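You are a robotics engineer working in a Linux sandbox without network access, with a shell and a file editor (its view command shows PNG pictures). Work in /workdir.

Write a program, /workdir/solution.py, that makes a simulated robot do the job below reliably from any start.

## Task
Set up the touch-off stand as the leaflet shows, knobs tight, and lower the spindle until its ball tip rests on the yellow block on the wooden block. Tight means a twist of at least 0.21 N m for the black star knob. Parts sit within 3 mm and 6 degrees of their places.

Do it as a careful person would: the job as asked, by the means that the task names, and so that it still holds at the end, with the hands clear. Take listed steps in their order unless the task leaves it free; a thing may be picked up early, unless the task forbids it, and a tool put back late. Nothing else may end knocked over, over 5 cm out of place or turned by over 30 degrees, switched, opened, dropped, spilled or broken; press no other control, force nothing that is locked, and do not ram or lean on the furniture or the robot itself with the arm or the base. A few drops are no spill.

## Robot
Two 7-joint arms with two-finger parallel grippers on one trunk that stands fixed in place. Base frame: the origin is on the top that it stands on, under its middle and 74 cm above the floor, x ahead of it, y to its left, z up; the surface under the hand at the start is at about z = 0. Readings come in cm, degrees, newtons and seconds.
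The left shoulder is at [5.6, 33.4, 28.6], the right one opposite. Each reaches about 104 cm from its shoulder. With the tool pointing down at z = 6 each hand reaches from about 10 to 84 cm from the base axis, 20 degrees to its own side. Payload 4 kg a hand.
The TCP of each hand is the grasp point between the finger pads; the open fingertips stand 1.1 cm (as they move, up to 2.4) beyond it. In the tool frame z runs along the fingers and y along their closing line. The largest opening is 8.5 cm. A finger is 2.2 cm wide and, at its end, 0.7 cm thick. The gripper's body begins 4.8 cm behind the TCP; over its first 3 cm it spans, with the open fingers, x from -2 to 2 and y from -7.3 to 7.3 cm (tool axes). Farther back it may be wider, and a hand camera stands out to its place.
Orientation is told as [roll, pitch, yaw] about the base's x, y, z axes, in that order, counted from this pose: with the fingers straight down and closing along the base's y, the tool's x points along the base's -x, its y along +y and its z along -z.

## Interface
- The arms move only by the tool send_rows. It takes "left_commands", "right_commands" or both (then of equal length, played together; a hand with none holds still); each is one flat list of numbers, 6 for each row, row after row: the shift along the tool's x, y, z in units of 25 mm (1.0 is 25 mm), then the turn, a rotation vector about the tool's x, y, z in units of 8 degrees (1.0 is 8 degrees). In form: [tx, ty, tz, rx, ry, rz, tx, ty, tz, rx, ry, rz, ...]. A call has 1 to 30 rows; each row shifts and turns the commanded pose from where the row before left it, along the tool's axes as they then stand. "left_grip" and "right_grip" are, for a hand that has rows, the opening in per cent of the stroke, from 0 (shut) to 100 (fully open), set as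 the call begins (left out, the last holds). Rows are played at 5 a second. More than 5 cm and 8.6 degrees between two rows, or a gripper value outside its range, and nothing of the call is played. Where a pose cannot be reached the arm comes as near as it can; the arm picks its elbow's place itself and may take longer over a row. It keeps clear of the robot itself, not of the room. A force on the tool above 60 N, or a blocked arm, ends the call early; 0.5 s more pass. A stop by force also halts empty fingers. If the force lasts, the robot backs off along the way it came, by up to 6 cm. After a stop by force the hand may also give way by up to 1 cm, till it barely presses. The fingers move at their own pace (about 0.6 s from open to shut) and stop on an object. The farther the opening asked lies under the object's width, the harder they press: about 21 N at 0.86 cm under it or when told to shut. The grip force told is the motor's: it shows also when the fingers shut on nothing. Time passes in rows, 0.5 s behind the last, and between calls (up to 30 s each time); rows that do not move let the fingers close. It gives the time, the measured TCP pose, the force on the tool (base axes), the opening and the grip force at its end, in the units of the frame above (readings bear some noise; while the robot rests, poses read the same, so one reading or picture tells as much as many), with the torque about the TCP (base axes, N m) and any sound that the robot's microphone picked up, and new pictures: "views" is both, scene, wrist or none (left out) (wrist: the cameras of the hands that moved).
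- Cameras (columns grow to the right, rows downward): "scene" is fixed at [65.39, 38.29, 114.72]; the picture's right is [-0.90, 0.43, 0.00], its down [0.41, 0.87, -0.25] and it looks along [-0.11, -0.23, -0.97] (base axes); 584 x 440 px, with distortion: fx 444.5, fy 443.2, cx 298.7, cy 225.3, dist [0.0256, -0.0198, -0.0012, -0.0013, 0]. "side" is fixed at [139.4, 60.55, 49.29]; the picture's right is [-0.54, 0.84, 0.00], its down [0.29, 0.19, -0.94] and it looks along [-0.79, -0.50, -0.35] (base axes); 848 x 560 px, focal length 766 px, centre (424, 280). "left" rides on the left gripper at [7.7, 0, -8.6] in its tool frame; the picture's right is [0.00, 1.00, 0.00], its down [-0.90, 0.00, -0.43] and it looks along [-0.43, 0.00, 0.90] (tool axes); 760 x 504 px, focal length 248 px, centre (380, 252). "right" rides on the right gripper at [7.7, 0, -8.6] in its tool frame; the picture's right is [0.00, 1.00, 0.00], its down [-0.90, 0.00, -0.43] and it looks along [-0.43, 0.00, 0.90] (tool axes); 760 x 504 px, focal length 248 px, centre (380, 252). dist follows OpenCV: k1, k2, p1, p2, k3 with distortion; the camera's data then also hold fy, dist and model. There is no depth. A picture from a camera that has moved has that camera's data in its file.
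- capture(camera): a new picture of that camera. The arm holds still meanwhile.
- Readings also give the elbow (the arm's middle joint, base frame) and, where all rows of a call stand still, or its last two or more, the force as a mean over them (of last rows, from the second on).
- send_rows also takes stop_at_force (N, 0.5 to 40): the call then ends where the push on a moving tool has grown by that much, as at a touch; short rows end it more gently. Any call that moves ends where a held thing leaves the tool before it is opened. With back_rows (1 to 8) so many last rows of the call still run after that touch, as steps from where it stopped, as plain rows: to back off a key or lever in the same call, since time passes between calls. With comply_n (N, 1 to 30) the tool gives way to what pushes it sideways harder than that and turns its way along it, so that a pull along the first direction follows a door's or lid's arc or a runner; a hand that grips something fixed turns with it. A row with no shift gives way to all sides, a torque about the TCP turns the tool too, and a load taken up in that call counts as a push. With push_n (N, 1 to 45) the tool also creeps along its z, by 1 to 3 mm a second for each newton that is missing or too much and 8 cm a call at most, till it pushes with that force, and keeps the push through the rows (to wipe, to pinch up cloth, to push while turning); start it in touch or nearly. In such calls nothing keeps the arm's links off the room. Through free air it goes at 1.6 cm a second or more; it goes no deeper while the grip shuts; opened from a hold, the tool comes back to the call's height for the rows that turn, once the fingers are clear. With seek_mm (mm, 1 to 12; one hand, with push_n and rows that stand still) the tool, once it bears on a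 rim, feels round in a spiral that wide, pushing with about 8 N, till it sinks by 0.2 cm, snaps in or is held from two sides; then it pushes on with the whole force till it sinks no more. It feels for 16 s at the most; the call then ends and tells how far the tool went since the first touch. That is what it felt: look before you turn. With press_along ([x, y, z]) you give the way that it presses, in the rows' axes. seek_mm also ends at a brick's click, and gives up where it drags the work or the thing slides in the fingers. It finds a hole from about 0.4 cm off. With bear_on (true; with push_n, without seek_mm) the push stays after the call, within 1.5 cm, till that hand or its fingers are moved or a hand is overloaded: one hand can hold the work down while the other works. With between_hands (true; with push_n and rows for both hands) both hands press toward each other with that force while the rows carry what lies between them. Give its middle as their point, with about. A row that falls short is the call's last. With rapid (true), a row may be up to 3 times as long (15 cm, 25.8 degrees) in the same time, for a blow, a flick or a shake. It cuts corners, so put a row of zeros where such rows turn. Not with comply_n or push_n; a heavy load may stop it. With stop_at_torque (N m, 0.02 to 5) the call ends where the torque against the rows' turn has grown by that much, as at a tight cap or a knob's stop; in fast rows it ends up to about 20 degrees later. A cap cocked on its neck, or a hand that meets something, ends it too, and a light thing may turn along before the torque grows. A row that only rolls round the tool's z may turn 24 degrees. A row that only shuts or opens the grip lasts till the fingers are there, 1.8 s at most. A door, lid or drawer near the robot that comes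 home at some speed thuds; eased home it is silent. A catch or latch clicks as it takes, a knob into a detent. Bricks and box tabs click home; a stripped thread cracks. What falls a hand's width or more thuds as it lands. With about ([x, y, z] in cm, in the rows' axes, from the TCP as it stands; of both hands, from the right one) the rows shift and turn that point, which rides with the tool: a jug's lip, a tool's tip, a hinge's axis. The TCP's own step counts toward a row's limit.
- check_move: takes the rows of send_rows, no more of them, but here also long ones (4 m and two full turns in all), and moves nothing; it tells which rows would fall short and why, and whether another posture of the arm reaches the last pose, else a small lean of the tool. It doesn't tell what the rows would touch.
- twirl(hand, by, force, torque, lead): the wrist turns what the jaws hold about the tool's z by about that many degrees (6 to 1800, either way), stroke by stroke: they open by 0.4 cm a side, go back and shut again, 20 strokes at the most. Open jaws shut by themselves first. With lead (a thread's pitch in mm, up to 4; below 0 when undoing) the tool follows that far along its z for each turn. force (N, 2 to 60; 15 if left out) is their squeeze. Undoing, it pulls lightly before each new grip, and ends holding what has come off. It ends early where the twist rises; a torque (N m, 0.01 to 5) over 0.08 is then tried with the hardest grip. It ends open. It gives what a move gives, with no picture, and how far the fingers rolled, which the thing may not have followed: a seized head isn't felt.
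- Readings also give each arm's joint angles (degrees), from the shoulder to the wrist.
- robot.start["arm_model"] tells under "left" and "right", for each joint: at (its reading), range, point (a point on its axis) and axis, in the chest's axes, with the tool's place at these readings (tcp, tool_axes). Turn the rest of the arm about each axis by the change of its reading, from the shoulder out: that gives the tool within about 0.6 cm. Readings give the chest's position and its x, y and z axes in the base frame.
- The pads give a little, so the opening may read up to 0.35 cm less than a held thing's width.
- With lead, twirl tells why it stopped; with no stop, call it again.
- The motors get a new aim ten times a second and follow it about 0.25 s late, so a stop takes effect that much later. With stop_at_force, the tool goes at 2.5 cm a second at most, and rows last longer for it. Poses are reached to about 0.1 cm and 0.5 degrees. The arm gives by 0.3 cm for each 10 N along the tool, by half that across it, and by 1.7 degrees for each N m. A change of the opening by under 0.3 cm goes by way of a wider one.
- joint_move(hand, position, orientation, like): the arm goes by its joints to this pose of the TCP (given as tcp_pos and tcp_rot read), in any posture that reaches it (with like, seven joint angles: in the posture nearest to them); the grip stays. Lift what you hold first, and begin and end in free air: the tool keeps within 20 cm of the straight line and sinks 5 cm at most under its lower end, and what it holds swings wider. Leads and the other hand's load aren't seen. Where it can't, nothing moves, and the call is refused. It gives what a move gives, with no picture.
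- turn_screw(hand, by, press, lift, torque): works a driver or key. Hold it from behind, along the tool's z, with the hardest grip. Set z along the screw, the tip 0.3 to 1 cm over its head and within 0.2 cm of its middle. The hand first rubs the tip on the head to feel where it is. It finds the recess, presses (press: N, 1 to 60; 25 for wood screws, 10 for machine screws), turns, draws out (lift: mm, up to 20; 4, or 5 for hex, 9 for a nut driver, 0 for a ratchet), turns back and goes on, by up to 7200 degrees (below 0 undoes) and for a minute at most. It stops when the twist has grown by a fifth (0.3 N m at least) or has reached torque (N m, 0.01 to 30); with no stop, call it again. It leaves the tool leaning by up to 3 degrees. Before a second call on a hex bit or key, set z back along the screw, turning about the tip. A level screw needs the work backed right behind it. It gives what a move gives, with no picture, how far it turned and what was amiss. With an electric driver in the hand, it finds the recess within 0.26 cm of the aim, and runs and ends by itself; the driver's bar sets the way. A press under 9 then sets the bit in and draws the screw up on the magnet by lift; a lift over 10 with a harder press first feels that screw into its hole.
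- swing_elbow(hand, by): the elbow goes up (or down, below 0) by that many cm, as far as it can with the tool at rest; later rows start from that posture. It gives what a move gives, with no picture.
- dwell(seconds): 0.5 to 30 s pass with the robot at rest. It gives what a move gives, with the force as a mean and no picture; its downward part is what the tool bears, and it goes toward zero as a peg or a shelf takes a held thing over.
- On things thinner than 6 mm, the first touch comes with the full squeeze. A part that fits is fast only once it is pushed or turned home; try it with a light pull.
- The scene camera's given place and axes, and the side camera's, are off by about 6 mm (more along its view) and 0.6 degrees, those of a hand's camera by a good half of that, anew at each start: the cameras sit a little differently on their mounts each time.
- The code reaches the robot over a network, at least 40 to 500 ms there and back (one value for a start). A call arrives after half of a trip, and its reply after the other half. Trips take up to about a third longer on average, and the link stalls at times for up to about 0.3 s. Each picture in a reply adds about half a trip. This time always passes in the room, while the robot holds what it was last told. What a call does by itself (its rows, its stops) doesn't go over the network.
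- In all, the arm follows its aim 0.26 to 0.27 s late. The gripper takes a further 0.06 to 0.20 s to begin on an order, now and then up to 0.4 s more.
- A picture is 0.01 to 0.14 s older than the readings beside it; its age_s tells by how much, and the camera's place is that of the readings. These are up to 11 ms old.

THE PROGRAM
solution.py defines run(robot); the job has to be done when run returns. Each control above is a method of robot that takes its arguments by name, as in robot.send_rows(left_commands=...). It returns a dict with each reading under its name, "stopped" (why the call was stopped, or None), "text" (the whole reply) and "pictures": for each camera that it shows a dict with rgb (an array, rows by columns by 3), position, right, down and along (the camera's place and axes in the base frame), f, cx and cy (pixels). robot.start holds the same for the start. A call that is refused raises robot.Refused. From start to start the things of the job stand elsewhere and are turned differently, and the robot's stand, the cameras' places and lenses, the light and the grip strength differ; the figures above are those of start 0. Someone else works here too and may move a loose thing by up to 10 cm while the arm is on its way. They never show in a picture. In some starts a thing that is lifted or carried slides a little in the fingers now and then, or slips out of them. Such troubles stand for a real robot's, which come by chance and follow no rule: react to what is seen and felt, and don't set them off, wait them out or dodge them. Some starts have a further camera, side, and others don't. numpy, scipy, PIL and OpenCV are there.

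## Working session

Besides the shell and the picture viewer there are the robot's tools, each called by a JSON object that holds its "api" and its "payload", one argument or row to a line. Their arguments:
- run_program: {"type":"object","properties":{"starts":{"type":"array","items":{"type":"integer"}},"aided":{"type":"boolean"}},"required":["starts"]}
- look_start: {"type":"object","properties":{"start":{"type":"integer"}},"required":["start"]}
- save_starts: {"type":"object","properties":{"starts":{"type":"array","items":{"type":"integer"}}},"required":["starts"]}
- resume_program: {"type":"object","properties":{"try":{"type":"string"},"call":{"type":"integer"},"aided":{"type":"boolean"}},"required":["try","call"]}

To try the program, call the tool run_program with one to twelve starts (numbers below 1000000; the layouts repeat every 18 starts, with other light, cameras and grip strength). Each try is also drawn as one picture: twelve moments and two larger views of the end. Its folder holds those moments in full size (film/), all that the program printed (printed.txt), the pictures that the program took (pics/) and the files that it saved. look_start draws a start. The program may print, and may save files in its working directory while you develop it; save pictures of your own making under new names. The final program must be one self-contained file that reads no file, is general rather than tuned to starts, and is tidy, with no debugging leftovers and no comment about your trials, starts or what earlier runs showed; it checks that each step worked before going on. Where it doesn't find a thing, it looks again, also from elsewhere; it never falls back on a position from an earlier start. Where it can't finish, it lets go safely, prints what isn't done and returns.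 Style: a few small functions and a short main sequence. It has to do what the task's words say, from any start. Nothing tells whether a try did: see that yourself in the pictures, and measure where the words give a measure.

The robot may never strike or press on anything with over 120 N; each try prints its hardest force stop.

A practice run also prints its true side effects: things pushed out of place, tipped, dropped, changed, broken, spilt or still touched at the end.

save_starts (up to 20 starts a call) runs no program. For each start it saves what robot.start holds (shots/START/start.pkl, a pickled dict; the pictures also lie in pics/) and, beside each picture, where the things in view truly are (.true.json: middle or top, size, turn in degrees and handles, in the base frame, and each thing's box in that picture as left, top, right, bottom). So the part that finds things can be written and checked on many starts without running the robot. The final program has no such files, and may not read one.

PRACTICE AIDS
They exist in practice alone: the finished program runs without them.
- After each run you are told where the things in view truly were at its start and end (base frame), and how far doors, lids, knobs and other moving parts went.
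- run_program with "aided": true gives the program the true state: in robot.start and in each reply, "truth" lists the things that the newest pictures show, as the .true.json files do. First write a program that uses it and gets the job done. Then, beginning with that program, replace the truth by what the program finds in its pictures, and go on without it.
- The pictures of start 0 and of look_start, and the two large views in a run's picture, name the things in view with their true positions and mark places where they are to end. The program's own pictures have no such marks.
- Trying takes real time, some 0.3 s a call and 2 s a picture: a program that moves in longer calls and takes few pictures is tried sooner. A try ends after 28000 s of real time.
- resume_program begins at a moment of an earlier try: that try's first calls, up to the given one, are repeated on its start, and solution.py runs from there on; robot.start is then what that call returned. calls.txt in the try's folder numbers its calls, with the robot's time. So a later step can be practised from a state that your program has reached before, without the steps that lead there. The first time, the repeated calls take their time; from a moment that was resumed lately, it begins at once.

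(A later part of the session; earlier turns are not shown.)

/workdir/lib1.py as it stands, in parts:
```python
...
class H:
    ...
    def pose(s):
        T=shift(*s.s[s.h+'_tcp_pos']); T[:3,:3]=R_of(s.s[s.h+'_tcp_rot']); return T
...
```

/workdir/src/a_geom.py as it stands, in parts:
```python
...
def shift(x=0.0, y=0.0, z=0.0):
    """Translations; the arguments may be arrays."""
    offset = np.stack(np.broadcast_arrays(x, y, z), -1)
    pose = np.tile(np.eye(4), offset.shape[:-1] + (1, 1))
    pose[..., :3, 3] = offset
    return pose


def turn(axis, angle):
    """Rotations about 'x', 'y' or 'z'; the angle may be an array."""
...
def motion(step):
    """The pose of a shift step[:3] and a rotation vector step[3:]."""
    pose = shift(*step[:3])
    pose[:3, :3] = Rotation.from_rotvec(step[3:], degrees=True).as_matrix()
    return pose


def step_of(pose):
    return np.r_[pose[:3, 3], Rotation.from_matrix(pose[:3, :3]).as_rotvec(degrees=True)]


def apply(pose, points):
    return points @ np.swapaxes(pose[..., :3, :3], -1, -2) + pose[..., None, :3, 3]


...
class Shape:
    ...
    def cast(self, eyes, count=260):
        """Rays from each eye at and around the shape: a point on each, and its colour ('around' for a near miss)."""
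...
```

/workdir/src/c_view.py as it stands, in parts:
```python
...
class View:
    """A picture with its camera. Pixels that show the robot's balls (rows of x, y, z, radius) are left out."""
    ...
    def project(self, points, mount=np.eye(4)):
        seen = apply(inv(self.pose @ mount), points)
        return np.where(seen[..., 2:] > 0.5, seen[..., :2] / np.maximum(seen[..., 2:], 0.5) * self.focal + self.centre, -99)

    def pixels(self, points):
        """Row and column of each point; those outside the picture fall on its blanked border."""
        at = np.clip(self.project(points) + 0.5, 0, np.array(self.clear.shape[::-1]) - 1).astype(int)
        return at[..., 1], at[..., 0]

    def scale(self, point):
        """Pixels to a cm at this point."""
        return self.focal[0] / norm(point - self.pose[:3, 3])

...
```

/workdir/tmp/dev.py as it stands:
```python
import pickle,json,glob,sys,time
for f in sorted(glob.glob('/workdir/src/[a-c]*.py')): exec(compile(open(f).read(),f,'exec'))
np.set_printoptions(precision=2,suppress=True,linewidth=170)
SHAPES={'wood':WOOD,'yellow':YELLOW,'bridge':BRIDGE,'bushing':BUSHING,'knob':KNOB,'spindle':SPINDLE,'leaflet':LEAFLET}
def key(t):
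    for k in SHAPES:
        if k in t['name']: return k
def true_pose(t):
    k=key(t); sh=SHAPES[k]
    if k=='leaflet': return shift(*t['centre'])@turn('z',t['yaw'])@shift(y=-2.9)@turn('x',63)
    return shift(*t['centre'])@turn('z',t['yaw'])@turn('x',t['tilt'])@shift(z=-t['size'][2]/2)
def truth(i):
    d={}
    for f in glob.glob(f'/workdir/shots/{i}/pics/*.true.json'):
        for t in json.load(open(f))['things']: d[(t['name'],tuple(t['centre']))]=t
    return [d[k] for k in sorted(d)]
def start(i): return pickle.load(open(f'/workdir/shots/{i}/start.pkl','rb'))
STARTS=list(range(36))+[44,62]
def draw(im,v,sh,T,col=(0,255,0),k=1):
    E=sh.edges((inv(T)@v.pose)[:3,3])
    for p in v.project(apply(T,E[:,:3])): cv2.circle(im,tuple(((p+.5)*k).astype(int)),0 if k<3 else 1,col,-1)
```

```bash
cd /workdir; sed 's/stopped in row \([0-9]*\) (right hand): the force on the tool changed.*/TOUCH/; s/ q\[[^]]*\]//' runs/007_start3/printed.txt | cut -c1-260
```

```text
OFF yellow 0 0 0 hover d [ 0.02 -0.08  0.93]
           t49/4 p[60.03, -9.57, 8.3] e[0.06, 0.04, -0.64, -0.1, -0.1, 0.3] F[0.3, -0.9, 0.9] M[0.01, 0.0, 0.02] w3.97/28.9 TOUCH
    d [ 0.06 -0.04  0.24]
    [([60.0, -9.6, 6.2], 0.0, 0)]
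OFF yellow 0.12 0 0 hover d [0.05 0.03 0.95]
           t53/11 p[60.05, -9.49, 8.3] e[-0.04, -0.04, -0.64, -0.0, -0.1, -0.2] F[-0.7, 0.8, 0.7] M[0.02, -0.01, -0.01] w3.97/28.8 TOUCH
    d [0.08 0.04 0.24]
    [([60.0, -9.5, 6.2], 1.0, 0)]
OFF yellow -0.22 0 0 hover d [-0.16 -0.03  0.92]
           t58/18 p[59.8, -9.55, 8.78] e[0.05, 0.02, -1.12, -0.0, -0.1, -0.2] F[-0.3, 0.5, 0.1] M[0.02, -0.01, 0.01] w3.97/28.2 TOUCH
    d [-0.17 -0.02  0.72]
seek       t76/37 p[60.13, -9.69, 8.28] e[-0.0, 0.0, 0.0, -0.0, 0.0, -0.0] F[2.7, 4.7, 6.2] M[0.09, 0.0, -0.01] w3.97/28.7  
    SEEK d [ 0.16 -0.16  0.22]
['chest position: [0.0, -0.01, 28.58]', 'chest axes: [[1.0, 0.0, 0.0001], [0.0, 1.0, 0.0], [-0.0001, 0.0, 1.0]]']
    [([60.1, -9.7, 6.2], 0.0, 0)]
OFF yellow 0 0.12 0 hover d [-0.07 -0.18  0.7 ]
           t80/44 p[59.88, -9.71, 8.76] e[-0.09, 0.3, -1.1, -0.5, -0.3, 0.2] F[-0.1, 0.2, 0.7] M[-0.01, 0.01, -0.02] w3.97/28.2 TOUCH
    d [-0.09 -0.18  0.7 ]
seek       t98/64 p[59.92, -9.62, 8.27] e[0.0, 0.0, 0.0, 0.0, -0.0, -0.0] F[6.1, 1.9, 5.4] M[0.02, -0.01, 0.13] w3.97/28.9  
    SEEK d [-0.05 -0.09  0.21]
['chest position: [0.0, -0.01, 28.58]', 'chest axes: [[1.0, 0.0, 0.0001], [0.0, 1.0, 0.0], [-0.0001, 0.0, 1.0]]']
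    [([59.9, -9.6, 6.2], 0.0, 0)]
OFF yellow 0 -0.22 0 hover d [-0.34 -0.28  0.69]
           t103/71 p[59.64, -9.79, 8.76] e[-0.33, 0.04, -1.1, 0.0, -0.5, 0.4] F[-0.3, -0.8, 0.3] M[0.01, -0.02, 0.0] w3.97/29.0 TOUCH
    d [-0.33 -0.26  0.7 ]
seek       t120/91 p[60.24, -9.44, 8.29] e[-0.0, -0.0, 0.0, 0.0, 0.0, 0.0] F[-8.5, 3.4, 6.8] M[0.12, 0.06, -0.03] w3.97/28.6  
    SEEK d [0.27 0.09 0.23]
['chest position: [0.0, -0.01, 28.58]', 'chest axes: [[1.0, 0.0, 0.0001], [0.0, 1.0, 0.0], [-0.0001, 0.0, 1.0]]']
    [([60.1, -9.4, 6.2], 1.0, 1)]
OFF yellow 0 0 3 hover d [ 0.32 -0.33  0.76]
           t125/99 p[60.29, -9.86, 8.82] e[0.3, 0.35, -1.16, -0.2, 0.2, 0.2] F[-0.7, 0.3, 0.7] M[-0.01, -0.01, 0.01] w3.97/28.2 TOUCH
    d [ 0.32 -0.33  0.76]
seek       t142/123 p[60.19, -9.44, 8.23] e[-0.0, 0.0, -0.0, -0.0, -0.0, -0.0] F[-6.6, 1.1, 8.4] M[-0.06, 0.08, 0.08] w3.97/28.3  
    SEEK d [0.22 0.09 0.17]
['chest position: [0.0, -0.01, 28.58]', 'chest axes: [[1.0, 0.0, 0.0002], [0.0, 1.0, 0.0], [-0.0002, 0.0, 1.0]]']
    [([60.1, -9.4, 6.2], 0.0, 0)]
OFF yellow 0.2 0.2 1.5 hover d [ 0.47 -0.1   0.65]
           t147/129 p[60.44, -9.63, 8.7] e[0.26, 0.31, -1.04, -0.0, 0.5, 0.6] F[-0.2, -0.2, 0.4] M[0.02, -0.02, 0.0] w3.97/29.0 TOUCH
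    d [ 0.47 -0.1   0.64]
seek       t164/145 p[59.97, -9.63, 8.24] e[0.0, 0.0, 0.0, 0.0, -0.0, -0.0] F[1.5, 3.5, 7.2] M[0.01, 0.17, 0.13] w3.97/28.8  
    SEEK d [ 0.   -0.1   0.18]
['chest position: [0.0, -0.01, 28.58]', 'chest axes: [[1.0, 0.0, 0.0001], [0.0, 1.0, 0.0], [-0.0001, 0.0, 1.0]]']
    [([59.9, -9.6, 6.2], -1.0, 1)]
OFF yellow 0 0 0 hover d [-0.2  -0.27  0.69]
           t169/152 p[59.78, -9.79, 8.73] e[-0.19, 0.26, -1.07, -0.4, -0.2, 0.5] F[-0.2, -0.2, 0.3] M[-0.01, 0.02, 0.02] w3.97/28.3 TOUCH
    d [-0.19 -0.26  0.67]
seek       t186/169 p[60.11, -9.65, 8.23] e[-0.0, 0.0, 0.0, -0.0, 0.0, 0.0] F[3.4, 5.8, 7.0] M[0.06, 0.05, -0.11] w3.97/29.0  
    SEEK d [ 0.14 -0.12  0.17]
['chest position: [0.0, -0.01, 28.58]', 'chest axes: [[1.0, 0.0, 0.0001], [0.0, 1.0, 0.0], [-0.0001, 0.0, 1.0]]']
    [([60.1, -9.6, 6.2], 2.0, 1)]
open       t188/173 p[60.07, -9.65, 8.21] e[-0.04, -0.0, 0.02, 0.0, -0.1, 0.1] F[0.2, -0.8, 0.1] M[-0.01, -0.04, 0.0] w5.55/0.1  
    [([60.0, -9.6, 6.2], 1.0, 0)]
           t195/180 p[29.33, -8.9, 21.92] e[-0.0, 0.03, 0.08, 0.1, -0.2, -0.1] F[-0.5, -0.8, 0.0] M[-0.02, 0.04, -0.01] w5.55/0.1  
at bridge  t199/185 p[29.3, -8.87, 2.37] e[0.03, 0.0, -0.09, 0.1, -0.0, -0.0] F[0.4, 0.2, 0.2] M[-0.01, 0.0, 0.04] w7.48/0.1  
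shut       t201/187 p[29.31, -8.87, 2.36] e[0.03, 0.01, -0.08, 0.0, 0.0, -0.1] F[-1.6, -0.6, 0.1] M[0.31, 0.0, 0.08] w5.4/28.9  
lift       t203/190 p[29.38, -8.78, 22.0] e[0.11, 0.1, 0.0, 0.0, 0.0, -0.0] F[0.2, -0.1, -4.3] M[-0.01, -0.03, 0.01] w5.4/29.1  
    [([29.4, -8.8, 20.4], 98.0, 0)]
           t208/198 p[60.01, -9.5, 22.01] e[0.04, -0.03, -0.01, -0.2, 0.1, -0.2] F[-0.1, 0.5, -4.1] M[0.0, 0.03, -0.01] w5.4/28.8  
OFF bridge 0 0 0 hover d [ 0.05 -0.05  2.98]
           t214/207 p[59.95, -9.54, 14.17] e[-0.02, 0.01, -0.59, 0.0, 0.1, -0.0] F[0.8, 0.9, -2.7] M[0.03, -0.07, -0.03] w5.4/28.2 TOUCH
    d [-0.02 -0.01  0.19]
    [([60.0, -9.5, 12.6], 0.0, 0)]
OFF bridge 0.15 0 0 hover d [0.15 0.02 2.87]
           t219/216 p[60.14, -9.46, 15.53] e[0.02, -0.07, -1.95, 0.0, 0.1, -0.1] F[-3.2, -0.1, -1.6] M[0.03, -0.08, 0.0] w5.4/28.8 TOUCH
    d [0.17 0.07 1.55]
seek       t222/221 p[60.02, -9.51, 14.16] e[0.0, 0.0, -0.0, -0.0, -0.0, 0.0] F[-0.7, -0.7, -2.2] M[-0.01, -0.13, -0.02] w5.4/28.0 stopped in row 3 (right hand): it sank and bears again, or is held from two sides; the commanded pose is now the measured one 
    SEEK d [0.05 0.02 0.18]
['chest axes: [[1.0, 0.0, 0.0], [0.0, 1.0, 0.0], [0.0, 0.0, 1.0]]', 'stopped in row 3 (right hand): it sank and bears again, or is held from two sides; the commanded pose is now the measured one']
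    [([60.0, -9.5, 12.6], 0.0, 0)]
OFF bridge 0 0.2 0 hover d [-0.02  0.16  3.01]
           t230/232 p[60.01, -9.48, 14.16] e[0.04, 0.15, -0.58, -0.1, -0.1, -0.0] F[0.4, -2.3, -4.2] M[-0.03, 0.07, -0.01] w5.4/28.5 TOUCH
    d [0.04 0.05 0.18]
    [([60.0, -9.5, 12.6], 0.0, 0)]
OFF bridge 0 0 1.2 hover d [0.   0.25 3.08]
           t236/241 p[59.94, -9.34, 15.99] e[-0.03, -0.19, -2.41, -0.0, 0.7, 0.1] F[-0.5, -0.1, -2.0] M[0.01, -0.13, 0.02] w5.4/28.4 TOUCH
    d [-0.03  0.19  2.01]
seek       t245/253 p[60.05, -9.56, 14.14] e[-0.0, 0.0, 0.0, 0.0, -0.0, 0.0] F[0.4, 0.2, 0.2] M[-0.06, 0.24, 0.02] w5.4/28.8 stopped in row 3 (right hand): it sank and bears again, or is held from two sides; the commanded pose is now the measured one 
    SEEK d [ 0.08 -0.03  0.16]
['chest axes: [[1.0, 0.0, 0.0], [0.0, 1.0, 0.0], [0.0, 0.0, 1.0]]', 'stopped in row 3 (right hand): it sank and bears again, or is held from two sides; the commanded pose is now the measured one']
    [([60.0, -9.6, 12.6], 0.0, 0)]
OFF bridge -0.4 0 0 hover d [-0.42 -0.06  3.04]
           t250/261 p[59.55, -9.6, 16.59] e[-0.02, 0.07, -3.01, 0.1, -0.3, 0.0] F[-0.8, 0.2, -2.7] M[-0.02, -0.13, 0.01] w5.4/29.0 TOUCH
    d [-0.42 -0.07  2.61]
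seek       t257/269 p[60.04, -9.46, 14.13] e[-0.0, 0.0, 0.0, 0.0, 0.0, 0.0] F[0.4, 1.2, -1.6] M[-0.04, -0.23, -0.05] w5.4/29.1 stopped in row 3 (right hand): it sank and bears again, or is held from two sides; the commanded pose is now the measured one 
    SEEK d [0.07 0.07 0.15]
['chest axes: [[1.0, 0.0, 0.0], [0.0, 1.0, 0.0], [0.0, 0.0, 1.0]]', 'stopped in row 3 (right hand): it sank and bears again, or is held from two sides; the commanded pose is now the measured one']
    [([60.0, -9.5, 12.6], 0.0, 0)]
OFF bridge 0 0 0 hover d [ 0.04 -0.03  3.01]
           t264/282 p[60.03, -9.55, 14.16] e[0.06, 0.02, -0.58, 0.1, -0.2, 0.0] F[-0.5, 1.3, -1.8] M[0.03, 0.15, -0.03] w5.4/28.6 TOUCH
    d [ 0.06 -0.02  0.18]
    [([60.0, -9.6, 12.6], 0.0, 0)]
open       t266/284 p[60.03, -9.55, 14.18] e[-0.0, -0.0, -0.02, -0.0, -0.0, 0.0] F[0.1, 0.0, 0.5] M[-0.01, -0.03, 0.02] w6.95/0.1  
    [([60.0, -9.6, 12.6], 0.0, 0)]
           t268/288 p[58.61, -24.1, 22.05] e[0.01, 0.0, -0.05, 0.2, -0.1, 0.0] F[-0.4, 0.2, 0.6] M[0.01, 0.0, -0.03] w6.95/0.0  
at bushing t272/292 p[58.59, -24.11, 4.0] e[-0.01, 0.01, -0.11, 0.1, -0.1, 0.0] F[-0.2, -0.6, 0.5] M[0.02, 0.03, -0.03] w7.14/0.1  
shut       t274/294 p[58.57, -24.08, 3.97] e[-0.03, -0.02, -0.08, 0.1, -0.1, -0.1] F[0.3, 0.3, -0.1] M[0.0, -0.01, 0.03] w5.09/29.0  
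lift       t276/297 p[58.66, -24.25, 22.01] e[0.06, 0.15, -0.01, 0.1, -0.1, -0.1] F[-0.7, 0.3, -1.2] M[-0.01, -0.02, -0.01] w5.04/27.7  
    [([58.7, -24.2, 19.6], -8.0, 0)]
           t278/301 p[59.97, -9.53, 22.01] e[0.0, 0.0, -0.01, 0.1, -0.1, -0.1] F[-0.4, 0.5, -1.0] M[0.02, 0.0, 0.03] w5.04/28.2  
OFF bushing 0 0 0 hover d [0.01 0.03 2.12]
           t283/309 p[60.03, -9.52, 15.5] e[0.06, -0.01, -0.41, -0.0, -0.1, -0.1] F[-0.4, 0.9, 0.8] M[-0.05, 0.01, 0.0] w5.04/27.1 TOUCH
    d [0.06 0.01 0.01]
    [([60.1, -9.5, 13.1], -8.0, 0)]
OFF bushing 0.15 0 0 hover d [ 0.09 -0.08  1.89]
           t288/319 p[60.04, -9.52, 15.48] e[-0.08, -0.01, -0.39, -0.0, -0.1, -0.1] F[-1.2, -0.5, 0.8] M[-0.04, 0.04, -0.02] w5.04/27.7 TOUCH
    d [ 0.07  0.01 -0.01]
    [([60.1, -9.5, 13.1], -8.0, 0)]
OFF bushing 0 0.25 0 hover d [0.08 0.25 1.89]
           t294/330 p[60.11, -9.26, 17.35] e[0.14, -0.02, -2.26, 0.1, -0.1, -0.1] F[0.2, 0.1, -0.9] M[0.01, -0.03, 0.04] w5.04/27.4 TOUCH
    d [0.14 0.27 1.86]
seek       t302/344 p[59.76, -9.63, 16.7] e[0.0, 0.0, 0.0, 0.0, 0.0, -0.0] F[0.2, 0.7, -1.2] M[0.03, 0.01, 0.01] w4.92/25.2 stopped in row 3 (right hand): it sank and bears again, or is held from two sides; the commanded pose is now the measured one 
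    SEEK d [-0.21 -0.1   1.21]
['chest axes: [[1.0, 0.0, 0.0], [0.0, 1.0, 0.0], [0.0, 0.0, 1.0]]', 'stopped in row 3 (right hand): it sank and bears again, or is held from two sides; the commanded pose is now the measured one']
    [([59.9, -9.6, 14.4], -14.0, 8)]
OFF bushing 0 0 0 hover d [-0.01 -0.05  2.11]
           t307/353 p[59.9, -9.56, 16.98] e[-0.07, 0.03, -1.89, -0.1, 0.2, 0.1] F[-1.2, -0.2, -1.3] M[-0.03, 0.05, -0.04] w4.92/24.6 TOUCH
    d [-0.07 -0.03  1.49]
seek       t310/358 p[59.8, -9.55, 16.14] e[0.0, 0.0, 0.0, -0.0, 0.0, -0.0] F[-0.3, 0.8, -0.1] M[0.0, 0.03, -0.04] w4.92/25.3 stopped in row 3 (right hand): it sank and bears again, or is held from two sides; the commanded pose is now the measured one 
    SEEK d [-0.17 -0.02  0.65]
['chest axes: [[1.0, 0.0, 0.0], [0.0, 1.0, 0.0], [0.0, 0.0, 1.0]]', 'stopped in row 3 (right hand): it sank and bears again, or is held from two sides; the commanded pose is now the measured one']
    [([59.9, -9.5, 13.8], -15.0, 8)]
open       t311/361 p[59.8, -9.55, 16.13] e[-0.0, 0.0, 0.01, -0.0, 0.0, -0.0] F[0.3, 0.5, -0.4] M[0.03, 0.03, -0.04] w6.55/0.1  
    [([59.9, -9.5, 13.8], -15.0, 8)]
           t315/366 p[65.02, 1.19, 22.0] e[0.02, -0.04, 0.0, 0.0, 0.0, 0.2] F[1.1, -0.7, -0.9] M[0.0, 0.01, 0.03] w6.55/0.0  
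at knob    t319/370 p[64.99, 1.19, 3.43] e[-0.01, -0.04, 0.04, 0.0, 0.0, 0.2] F[-0.1, -0.5, -0.2] M[-0.02, -0.01, -0.02] w4.99/0.1  
shut       t320/371 p[65.01, 1.2, 3.48] e[0.01, -0.05, -0.01, -0.0, 0.1, 0.2] F[0.3, 0.1, 0.0] M[-0.05, -0.01, 0.05] w2.96/28.7  
lift       t322/374 p[64.91, 1.12, 22.06] e[-0.09, 0.03, -0.06, -0.0, 0.1, 0.2] F[0.5, -0.7, -0.6] M[-0.02, 0.01, -0.02] w2.96/29.1  
    [([96.4, 0.3, 1.2], -19.0, 0), ([64.9, 1.1, 19.8], -3.0, 0)]
           t326/381 p[51.19, -9.52, 22.1] e[0.02, -0.01, -0.1, -0.1, 0.3, 0.0] F[-0.7, 0.3, 0.4] M[0.04, 0.01, 0.01] w2.96/28.6  
OFF knob 0 0 0 hover d [0.07 0.07 0.91]
           t330/387 p[51.19, -9.52, 17.62] e[0.02, -0.01, -0.45, -0.0, 0.2, 0.0] F[-0.4, -0.1, -0.1] M[0.0, 0.05, 0.0] w2.96/29.0 TOUCH
    d [0.02 0.01 0.05]
    [([96.4, 0.3, 1.2], -19.0, 0), ([51.2, -9.5, 15.3], 0.0, 0)]
OFF knob 0.1 0 0 hover d [ 0.07 -0.02  0.75]
           t335/396 p[51.22, -9.52, 17.63] e[-0.05, -0.01, -0.46, 0.2, -0.2, 0.0] F[-0.7, -0.6, 0.7] M[0.2, 0.11, -0.04] w2.96/28.5 TOUCH
    d [0.05 0.01 0.06]
    [([96.4, 0.3, 1.2], -19.0, 0), ([51.2, -9.5, 15.3], 0.0, 0)]
OFF knob 0 0.2 0 hover d [0.05 0.11 0.69]
           t342/406 p[51.2, -9.51, 17.67] e[0.03, 0.18, -0.5, 0.0, -0.1, -0.0] F[0.4, -1.4, 0.4] M[0.01, 0.03, -0.01] w2.96/28.8 TOUCH
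    d [0.03 0.02 0.1 ]
    [([96.4, 0.3, 1.2], -19.0, 0), ([51.2, -9.5, 15.3], 0.0, 0)]
OFF knob -0.3 0 0 hover d [-0.24  0.16  0.88]
           t347/415 p[50.9, -9.4, 17.71] e[0.03, -0.13, -0.54, 0.0, 0.0, 0.0] F[0.9, 0.6, 0.8] M[0.0, -0.04, 0.05] w2.96/28.7 TOUCH
    d [-0.27  0.13  0.14]
    [([96.4, 0.3, 1.2], -19.0, 0), ([50.9, -9.4, 15.4], 0.0, 0)]
OFF knob 0.15 0.1 0 hover d [0.13 0.14 0.77]
           t353/423 p[51.23, -9.5, 17.69] e[-0.09, 0.07, -0.52, -0.1, -0.1, -0.0] F[-1.9, -2.2, 0.8] M[0.02, 0.03, 0.02] w2.96/28.6 TOUCH
    d [0.06 0.03 0.12]
    [([96.4, 0.3, 1.2], -19.0, 0), ([51.2, -9.5, 15.3], 0.0, 0)]
['chest axes: [[1.0, 0.0, 0.0], [0.0, 1.0, 0.0], [0.0, 0.0, 1.0]]', 'fingers rolled: 360.0', 'strokes: 4']
twirl      t385/458 p[51.14, -9.5, 17.54] e[-0.09, -0.0, 0.15, -0.6, 0.6, -0.4] F[-0.9, 0.8, 0.2] M[-0.01, 0.01, 0.01] w4.41/0.1  
    [([96.4, 0.3, 1.2], -19.0, 0), ([51.2, -9.5, 15.2], 1.0, 0)]
           t397/471 p[71.08, -19.41, 15.97] e[-0.01, 0.01, 0.03, 0.1, 0.1, -0.1] F[0.1, -0.3, 1.5] M[-0.01, 0.01, 0.0] w5.04/0.0  
at spindle t400/474 p[71.07, -19.49, 2.75] e[-0.0, -0.07, -0.15, 0.0, 0.1, -0.1] F[-0.6, 0.0, 1.6] M[0.07, 0.03, 0.05] w5.77/0.1  
shut       t401/476 p[71.05, -19.58, 2.67] e[0.01, -0.16, -0.07, -0.2, 0.1, -0.2] F[0.1, 1.3, 1.1] M[0.02, -0.13, 0.02] w3.55/29.1  
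lift       t404/478 p[71.37, -19.54, 16.06] e[-0.3, -0.1, -0.06, -0.2, 0.1, -0.2] F[0.1, -0.2, -0.5] M[0.01, 0.03, -0.01] w0.01/20.7 stopped in row 6 (right hand): the held thing left the tool; the commanded pose is now the measured one 
    [([70.1, -19.7, 1.8], 91.0, 90)]
turned     t409/486 p[60.21, -12.97, 30.71] e[1.29, -0.83, -2.58, 13.95, 15.36, 13.66] F[0.9, 0.5, 0.6] M[0.02, -0.01, -0.04] w0.01/20.4  
SHORT      t409/486 p[60.21, -12.97, 30.71] e[1.29, -0.83, -2.58, 13.95, 15.36, 13.66] F[0.9, 0.5, 0.6] M[0.02, -0.01, -0.04] w0.01/20.4  
```

```bash
cd /workdir
cat > tmp/t2.py <<'E'
exec(open('/workdir/tmp/dev.py').read())
M=motion(np.array([0.086,0.031,-0.184,0.532,0.067,0.014]))
rng=np.random.default_rng(0)
for run in ['003_start3','004_start3']:
  for tag,cam,pic,rd,tr in pickle.load(open(f'/workdir/runs/{run}/log.pkl','rb')):
    if cam!='right' or not tr: continue
    v=View(pic,M,[])
    for t in tr:
        k=key(t)
        if k=='leaflet': continue
        T=true_pose(t)
        if k=='spindle': T=shift(*t['centre'])@turn('z',t['yaw']-90)@turn('y',t['tilt'])@shift(z=-6.4)
        d=norm(T[:3,3]-v.pose[:3,3])
        p=v.project(T[None,:3,3])[0]
        if d>28 or not(40<p[0]<720 and 30<p[1]<400): continue
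        t0=time.time()
        P,_,sh=fit(SHAPES[k],shift(*rng.normal(0,.2,2),0)@T@turn('z',rng.normal(0,3)),[v],[1,1,.02,.2,.2,10])
        print(run[:3],tag,k,round(d),step_of(inv(T)@P),round(sh,2),round(time.time()-t0,2))
E
python tmp/t2.py
```

```text
003 stand yellow 28 [-0.03 -0.02  0.    0.01  0.02  0.08] 0.91 0.11
003 stand spindle 26 [-0.   -0.03  0.02 -0.01  0.01  1.08] 0.85 0.08
003 bridge bridge 25 [-0.04  0.03 -0.   -0.   -0.   -0.04] 0.77 0.08
003 bridge bridge 25 [-0.03 -0.02 -0.   -0.01 -0.    0.1 ] 0.77 0.08
003 bridge bridge 25 [ 0.   -0.01 -0.    0.02 -0.02  0.05] 0.94 0.08
003 bridge bridge 25 [ 0.01  0.   -0.   -0.   -0.02  0.06] 0.93 0.07
003 wooden wood 25 [ 0.04  0.02 -0.   -0.02  0.01  0.16] 0.88 0.1
003 wooden bushing 24 [ 0.02 -0.03 -0.   -0.02  0.01  4.13] 0.94 0.08
003 wooden wood 25 [ 0.07  0.02 -0.   -0.05  0.    0.47] 0.81 0.15
003 wooden bushing 26 [-0.   -0.01 -0.    0.01 -0.02 -1.42] 0.88 0.12
003 wooden spindle 27 [-0.   -0.04  0.02 -0.31  0.01 -0.48] 0.89 0.11
003 wooden wood 25 [ 0.02 -0.   -0.01 -0.05  0.02  0.11] 0.85 0.15
003 wooden wood 25 [ 0.05  0.02 -0.    0.01 -0.    0.32] 0.87 0.15
003 bushing bushing 25 [ 0.02 -0.02 -0.   -0.   -0.    4.54] 0.87 0.11
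003 bushing spindle 22 [-0.   -0.04  0.01 -0.11  0.    0.79] 0.83 0.14
003 bushing wood 27 [ 0.05  0.02 -0.    0.01 -0.    0.32] 0.94 0.14
003 bushing bushing 25 [ 0.26  0.12 -0.    0.   -0.    1.08] 0.39 0.1
003 bushing spindle 24 [-0.   -0.04  0.03 -0.01  0.01  1.97] 0.9 0.12
003 bushing wood 24 [ 0.07  0.03  0.   -0.02 -0.    0.35] 0.94 0.15
003 bushing bushing 25 [ 0.02 -0.03  0.    0.01 -0.02 -1.98] 0.83 0.11
003 bushing spindle 26 [-0.   -0.08  0.02 -0.47  0.02  5.22] 0.9 0.12
003 bushing wood 25 [ 0.05  0.   -0.   -0.01  0.01  0.26] 0.91 0.14
003 bushing bushing 25 [ 0.01 -0.   -0.    0.02  0.    1.85] 0.82 0.11
003 bushing spindle 25 [-0.   -0.03 -0.   -0.38  0.02  2.05] 0.88 0.11
003 spindle spindle 25 [-0.   -0.06 -0.01  0.06 -0.    5.47] 0.88 0.14
003 spindle bushing 26 [ 0.   -0.02 -0.   -0.02  0.01  3.07] 0.89 0.13
003 spindle spindle 23 [-0.   -0.03 -0.01  0.09  0.    0.57] 0.88 0.15
003 spindle bushing 24 [ 0.   -0.02 -0.    0.02  0.   -0.94] 0.89 0.13
003 spindle spindle 22 [-0.   -0.03 -0.01 -0.12  0.    1.74] 0.87 0.14
003 spindle bushing 27 [ 0.04 -0.03 -0.    0.01  0.02  5.07] 0.84 0.13
003 spindle spindle 25 [ 0.   -0.07 -0.02 -0.25 -0.01 -1.3 ] 0.89 0.14
003 setting yellow 24 [-0.02 -0.04  0.   -0.01  0.01  0.06] 0.98 0.15
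003 setting knob 25 [-0.02 -0.04  0.   -0.    0.   -0.78] 0.54 0.14
003 setting yellow 24 [ 0.01 -0.05  0.    0.   -0.02  0.19] 0.89 0.11
003 setting yellow 26 [-0.03 -0.02  0.    0.02 -0.02  0.02] 0.89 0.12
003 setting yellow 26 [-0.01 -0.02  0.    0.03  0.02  0.14] 0.9 0.14
003 setting knob 28 [-0.02 -0.05  0.    0.   -0.    0.29] 0.57 0.13
003 knob yellow 28 [-0.02 -0.05  0.   -0.02  0.05  0.13] 0.85 0.11
003 knob knob 24 [-0.04 -0.16 -0.   -0.    0.   -0.08] 0.59 0.12
003 knob yellow 25 [-0.04 -0.02  0.    0.    0.02  0.23] 0.91 0.12
003 knob knob 24 [-0.02 -0.03  0.   -0.   -0.    0.07] 0.58 0.11
003 knob yellow 26 [-0.02 -0.03  0.    0.02  0.03  0.05] 0.87 0.12
003 knob spindle 26 [-0.   -0.06  0.01  0.22 -0.   -1.71] 0.87 0.12
003 knob knob 26 [-0.02 -0.05  0.    0.   -0.    0.26] 0.6 0.12
003 knob knob 26 [ 0.   -0.06  0.    0.    0.    0.43] 0.61 0.12
004 open wooden wood 14 [ 0.06  0.   -0.01 -0.    0.11  0.5 ] 0.74 0.13
004 open wooden bushing 16 [-0.47  0.21 -0.    0.    0.01  1.02] 0.2 0.12
004 shut wooden wood 14 [ 0.07 -0.   -0.01  0.01  0.09  0.4 ] 0.71 0.14
004 shut wooden bushing 16 [ 0.01 -0.01 -0.    0.03  0.   -5.39] 0.71 0.11
004 lift wooden wood 14 [0.07 0.08 0.   0.01 0.05 0.41] 0.74 0.13
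004 hover wooden wood 14 [ 0.12  0.08  0.   -0.01  0.    0.17] 0.8 0.15
004 hover wooden yellow 23 [-0.04 -0.02  0.    0.05  0.06  0.14] 0.94 0.14
004 hover wooden bushing 23 [ 0.   -0.01 -0.   -0.    0.01 -3.55] 0.82 0.12
004 hover wooden spindle 18 [ 0.   -0.08 -0.44  0.02 -0.   -0.89] 0.51 0.12
004 hover wooden knob 20 [-0.02 -0.06 -0.    0.01  0.    0.51] 0.47 0.14
004 open yellow wood 15 [ 0.1   0.02 -0.01 -0.01  0.01 -0.07] 0.81 0.13
004 open yellow yellow 21 [ 0.04  0.08 -0.   -0.01 -0.01  6.32] 0.37 0.1
004 open yellow bushing 24 [ 0.06  0.07 -0.    0.03 -0.   -1.64] 0.77 0.08
004 open yellow spindle 18 [ 0.   -0.02 -0.01  0.27  0.   -4.42] 0.65 0.12
004 open yellow knob 18 [-0.02 -0.12 -0.    0.01  0.    0.6 ] 0.51 0.15
004 shut yellow wood 16 [ 0.11  0.02  0.   -0.03 -0.42 -0.22] 0.69 0.16
004 shut yellow yellow 21 [-0.05 -0.01  0.    0.03  0.06  0.27] 0.83 0.16
004 shut yellow bushing 25 [ 0.01  0.01 -0.    0.01  0.01 -0.42] 0.76 0.11
004 shut yellow spindle 20 [-0.   -0.03 -0.02  0.36  0.01 -3.92] 0.7 0.11
004 shut yellow knob 19 [-0.02 -0.04  0.    0.01  0.    0.14] 0.52 0.14
004 lift yellow wood 19 [ 0.05  0.01 -0.    0.02 -0.02 -0.3 ] 0.93 0.15
004 lift yellow yellow 24 [-0.04 -0.03  0.    0.02  0.05 -0.  ] 0.88 0.13
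004 lift yellow bushing 27 [ 0.02 -0.01 -0.   -0.    0.01  2.49] 0.81 0.11
004 lift yellow spindle 22 [ 0.   -0.09 -0.01 -0.09 -0.    0.49] 0.76 0.11
004 lift yellow knob 21 [-0.02 -0.05  0.    0.01 -0.    0.37] 0.55 0.11
004 hover yellow wood 17 [ 0.06 -0.39  0.   -0.03 -0.03 -1.82] 0.24 0.13
004 hover yellow yellow 27 [-0.11  0.01  0.    0.04  0.1   0.31] 0.83 0.12
004 hover yellow bushing 20 [ 0.04  0.01  0.   -0.    0.02 -2.6 ] 0.26 0.12
004 hover yellow spindle 15 [-0.   -0.04  0.56  0.12 -0.   -6.05] 0.41 0.14
004 hover yellow knob 22 [-0.14  0.13  0.    0.    0.   -1.5 ] 0.0 0.11
004 open bridge bridge 15 [-0.03  0.03 -0.01 -0.01  0.03  0.09] 0.89 0.1
004 shut bridge bridge 15 [-0.03  0.03 -0.01 -0.    0.06  0.04] 0.62 0.09
004 hover bridge wood 28 [ 0.05  0.   -0.    0.    0.04  0.03] 0.81 0.15
004 open knob wood 17 [ 0.09  0.03  0.01 -0.   -0.05 -0.55] 0.63 0.14
004 open knob yellow 24 [-0.04 -0.64 -0.   -0.01  0.01 -0.78] 0.39 0.11
004 open knob bushing 24 [ 0.02  0.01 -0.    0.02  0.    3.78] 0.82 0.11
004 open knob spindle 20 [ 0.   -0.01  0.03 -1.55 -0.01  0.6 ] 0.57 0.11
004 open knob knob 20 [-0.12  0.15 -0.    0.    0.   -2.05] 0.31 0.12
004 shut knob wood 18 [ 0.07  0.04 -0.    0.02  0.03  0.63] 0.55 0.13
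004 shut knob yellow 24 [-0.04 -0.16 -0.   -0.02  0.    5.25] 0.45 0.12
004 shut knob bushing 26 [ 0.03 -0.02 -0.    0.    0.01  0.49] 0.81 0.11
004 shut knob spindle 21 [ 0.   -0.06  0.04 -3.33 -0.07 -2.11] 0.54 0.13
004 shut knob knob 19 [-0.01 -0.07  0.    0.    0.   -0.06] 0.51 0.15
004 lift knob wood 20 [ 0.09  0.03 -0.    0.01  0.02  0.21] 0.62 0.16
004 lift knob yellow 26 [-0.01 -0.05 -0.    0.01  0.03  0.01] 0.79 0.13
004 lift knob bushing 27 [ 0.34  0.15 -0.    0.01 -0.   -2.35] 0.47 0.13
004 lift knob spindle 23 [ 0.    0.08  0.    0.65 -0.01 -0.07] 0.84 0.15
004 lift knob knob 22 [-0.01 -0.09 -0.    0.01  0.   -0.25] 0.59 0.14
004 hover knob wood 26 [ 0.05  0.05 -0.    0.01 -0.    0.45] 0.74 0.15
004 twirl wood 24 [ 0.08  0.05 -0.    0.   -0.    0.03] 0.75 0.16
004 twirl spindle 26 [ 0.    0.05  0.04  0.55  0.01 -3.01] 0.69 0.11
004 twirl wood 24 [ 0.07  0.07 -0.    0.01 -0.    0.43] 0.78 0.13
004 twirl spindle 26 [ 0.    0.05  0.04  0.44 -0.01  2.26] 0.67 0.13
004 twirl wood 24 [ 0.07  0.07 -0.    0.01 -0.    0.43] 0.78 0.17
004 twirl spindle 26 [ 0.    0.04  0.05  0.44 -0.01  2.5 ] 0.67 0.14
004 open bushing wood 20 [ 0.03  0.01 -0.01 -0.03 -0.01  0.6 ] 0.69 0.17
004 open bushing bushing 15 [-0.5   0.01  0.    0.    0.   -0.08] 0.26 0.13
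004 open bushing spindle 13 [ 0.    0.04  0.09  0.29 -0.02  0.17] 0.78 0.13
004 shut bushing wood 20 [ 0.11 -0.02 -0.02 -0.06  0.07  0.4 ] 0.8 0.16
004 shut bushing bushing 15 [ 0.01 -0.01  0.    0.    0.05  3.14] 0.77 0.12
004 shut bushing spindle 13 [ 0.    0.05  0.09  0.33 -0.01 -0.87] 0.78 0.12
004 lift bushing bushing 15 [-0.04 -0.05  0.   -0.01  0.02  1.04] 0.71 0.11
004 hover bushing wood 27 [ 0.05  0.04 -0.    0.03 -0.01  0.37] 0.81 0.14
004 hover bushing bushing 15 [-0.09  0.01 -0.    0.    0.04  1.26] 0.79 0.12
004 done bushing bushing 27 [-0.19  0.14 -0.02 -0.01 -0.86 -7.84] 0.69 0.12
004 open spindle spindle 10 [-0.    0.04  0.04  0.22 -0.    1.93] 0.78 0.13
004 shut spindle spindle 10 [-0.01 -0.03  0.01 -0.04 -0.01 -1.02] 0.77 0.13
004 lift spindle wood 26 [ 0.04  0.08 -0.   -0.   -0.    0.04] 0.79 0.13
004 lift spindle bushing 22 [-0.04  0.2  -0.02 -0.01 -0.78 -5.47] 0.56 0.08
004 lift spindle spindle 10 [-0.01  0.11 -0.01  0.95  0.06 -0.76] 0.74 0.14
```

```bash
cd /workdir; cat > tmp/t3.py <<'E'
exec(open('/workdir/tmp/dev.py').read())
import collections
data=collections.defaultdict(list)
def feats(v):
    rgb=v.rgb+4
    L=np.log(rgb); u=L[...,0]-L[...,1]; w=L[...,2]-L[...,1]
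    g=(u<-.12)&(w<0.06)&(w>-.35)&(u>-.7)
    if g.sum()<2000: return None,None
    m=np.median(L[g],0); return L-m,np.exp(m)
def poses(t):
    k=key(t)
    if k=='spindle': return [shift(*t['centre'])@turn('z',t['yaw']+s)@turn('y',t['tilt'])@shift(z=-6.4) for s in (-90,90)]
    return [true_pose(t)]
med=collections.defaultdict(list)
for i in STARTS:
    st=start(i)
    for cam,pic in st['pictures'].items():
        v=View(pic,np.eye(4),[]); F,m=feats(v)
        if F is None: continue
        med[cam].append(m)
        seen=json.load(open(f'/workdir/shots/{i}/pics/000_{cam}.true.json'))['things']
        for t in seen:
            k=key(t)
            if k=='leaflet': continue
            sh=SHAPES[k]; best=None
            for T in poses(t):
                if v.scale(T[:3,3])<3: continue
                pts,col=sh.cast((inv(T)@v.pose)[None,:3,3],500); pts,col=pts[0],col[0]
                d=np.mgrid[-2.4:2.5:.2,-2.4:2.5:.2].reshape(2,-1)
                f=F[v.pixels(apply(shift(d[0],d[1])@T,pts))]
                u,w=f[...,0]-f[...,1],f[...,2]-f[...,1]
                gr=np.exp(-(u/.15)**2-(w/.15)**2-(f[...,1]/.6)**2)
                ins=~np.isin(col,['any','around'])
                sc=gr[:,col=='around'].mean(1)-gr[:,ins].mean(1)
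                if k=='spindle': sc+=.2*np.clip(u[:,col=='red'].mean(1),0,1)
                j=sc.argmax()
                if best is None or sc[j]>best[0]: best=sc[j],f[j],col
            if best and best[0]>.5:
                for c in set(best[2])-{'any'}: data[k if c!='around' else '',c].append(best[1][best[2]==c])
for c in med: print(c,np.percentile(med[c],[0,50,100],0).round().tolist())
pickle.dump(dict(data),open('/workdir/tmp/col.pkl','wb'))
im=np.full((900,1500,3),255,np.uint8)
for n,(kk,d) in enumerate(sorted(data.items())):
    f=np.vstack(d); x=np.c_[f[:,0]-f[:,1],f[:,2]-f[:,1],f[:,1]]
    print(kk,len(d),np.percentile(x,[10,50,90],0).T.round(2).tolist())
E
python tmp/t3.py
```

```text
scene [[76.0, 90.0, 78.0], [93.0, 108.0, 92.0], [116.0, 132.0, 112.0]]
right [[81.0, 92.0, 77.0], [101.0, 119.0, 103.0], [136.0, 161.0, 140.0]]
left [[73.0, 85.0, 74.0], [104.0, 122.0, 105.0], [147.0, 177.0, 156.0]]
side [[74.0, 88.0, 75.0], [101.0, 119.0, 101.0], [136.0, 155.0, 133.0]]
('', np.str_('around')) 835 [[-0.01, 0.02, 0.08], [-0.02, 0.01, 0.04], [-0.3, -0.05, 0.12]]
('bridge', np.str_('blue')) 132 [[-0.55, -0.36, -0.18], [0.37, 0.58, 0.62], [-1.02, -0.28, 0.3]]
('bridge', np.str_('hole')) 132 [[-0.3, -0.12, -0.0], [0.06, 0.28, 0.52], [-0.75, -0.27, 0.02]]
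('bushing', np.str_('hole')) 111 [[0.07, 0.18, 0.32], [-0.48, -0.21, -0.02], [-0.73, -0.18, 0.32]]
('bushing', np.str_('yellow')) 111 [[0.18, 0.3, 0.42], [-1.09, -0.56, -0.15], [-0.83, -0.35, 0.4]]
('knob', np.str_('black')) 220 [[0.04, 0.15, 0.19], [-0.02, 0.09, 0.13], [-1.27, -0.55, -0.15]]
('knob', np.str_('yellow')) 158 [[0.04, 0.17, 0.29], [-0.84, -0.37, -0.03], [-1.11, -0.83, -0.44]]
('spindle', np.str_('black')) 114 [[0.04, 0.15, 0.22], [-0.01, 0.06, 0.13], [-1.21, -0.61, -0.07]]
('spindle', np.str_('red')) 114 [[0.16, 0.74, 1.1], [-0.02, 0.03, 0.08], [-0.83, -0.33, 0.16]]
('spindle', np.str_('steel')) 114 [[0.11, 0.19, 0.32], [-0.01, 0.04, 0.08], [-0.66, -0.07, 0.43]]
('wood', np.str_('black')) 130 [[0.19, 0.33, 0.58], [-0.26, 0.01, 0.13], [-0.81, -0.25, 0.17]]
('wood', np.str_('hole')) 128 [[0.03, 0.14, 0.25], [-0.05, 0.04, 0.11], [-0.64, -0.27, 0.1]]
('wood', np.str_('wood')) 130 [[0.19, 0.52, 0.62], [-0.4, -0.28, -0.01], [-1.23, -0.81, -0.42]]
('yellow', np.str_('black')) 128 [[0.2, 0.27, 0.33], [-0.93, -0.67, -0.43], [-0.02, 0.35, 0.58]]
('yellow', np.str_('yellow')) 128 [[0.18, 0.28, 0.32], [-0.84, -0.62, -0.37], [-0.2, 0.4, 0.64]]
```

```bash
cd /workdir; cat > tmp/t4.py <<'E'
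exec(open('/workdir/tmp/dev.py').read())
data=pickle.load(open('/workdir/tmp/col.pkl','rb'))
W=330
im=np.full((2*W*2,5*W,3),255,np.uint8)
keys=[k for k in sorted(data) if k[1]!='hole'][:10]
for n,kk in enumerate(keys):
    f=np.vstack(data[kk]); x=np.c_[f[:,0]-f[:,1],f[:,2]-f[:,1],f[:,1]]
    for row,(j,rng) in enumerate([(1,(-1.4,.9)),(2,(-2,1.2))]):
        H=np.histogram2d(x[:,j],x[:,0],W,[rng,(-.9,1.4)])[0][::-1]
        H=255-np.clip(np.log1p(cv2.blur(H,(2,2))*8)*55,0,255)
        t=np.dstack([H]*3).astype(np.uint8).copy()
        for u in (-.5,0,.5,1): cv2.line(t,(int((u+.9)/2.3*W),0),(int((u+.9)/2.3*W),W),(255,160,160) if u else (0,0,255),1)
        for u in (-1.5,-1,-.5,0,.5,1):
            y=int((rng[1]-u)/(rng[1]-rng[0])*W); cv2.line(t,(0,y),(W,y),(255,160,160) if u else (0,0,255),1)
        cv2.putText(t,f'{kk[0]} {kk[1]} u-{"vl"[row]}',(5,15),0,.5,(0,120,0)); cv2.rectangle(t,(0,0),(W-1,W-1),(0,0,0))
        y0=(n//5*2+row)*W; im[y0:y0+W,n%5*W:n%5*W+W]=t
cv2.imwrite('/workdir/tmp/a.png',im)
r=[]
for i in STARTS:
    for cam,pic in start(i)['pictures'].items():
        L=np.log(cv2.GaussianBlur(pic['rgb'].astype('f4'),(0,0),.6)+4); u=L[...,0]-L[...,1]; w=L[...,2]-L[...,1]
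        g=(u+w<-.2)&(u<-.05)&(w<-.05)
        r.append([g.mean(),np.median(u[g]),np.median(w[g]),np.median(L[...,1][g])])
print(np.percentile(r,[0,5,50,95,100],0))
E
python tmp/t4.py
```

```text
[[ 0.   -0.23 -0.25  4.46]
 [ 0.23 -0.2  -0.21  4.54]
 [ 0.32 -0.14 -0.15  4.78]
 [ 0.5  -0.09 -0.1   5.03]
 [ 0.59 -0.05 -0.08  5.17]]
```

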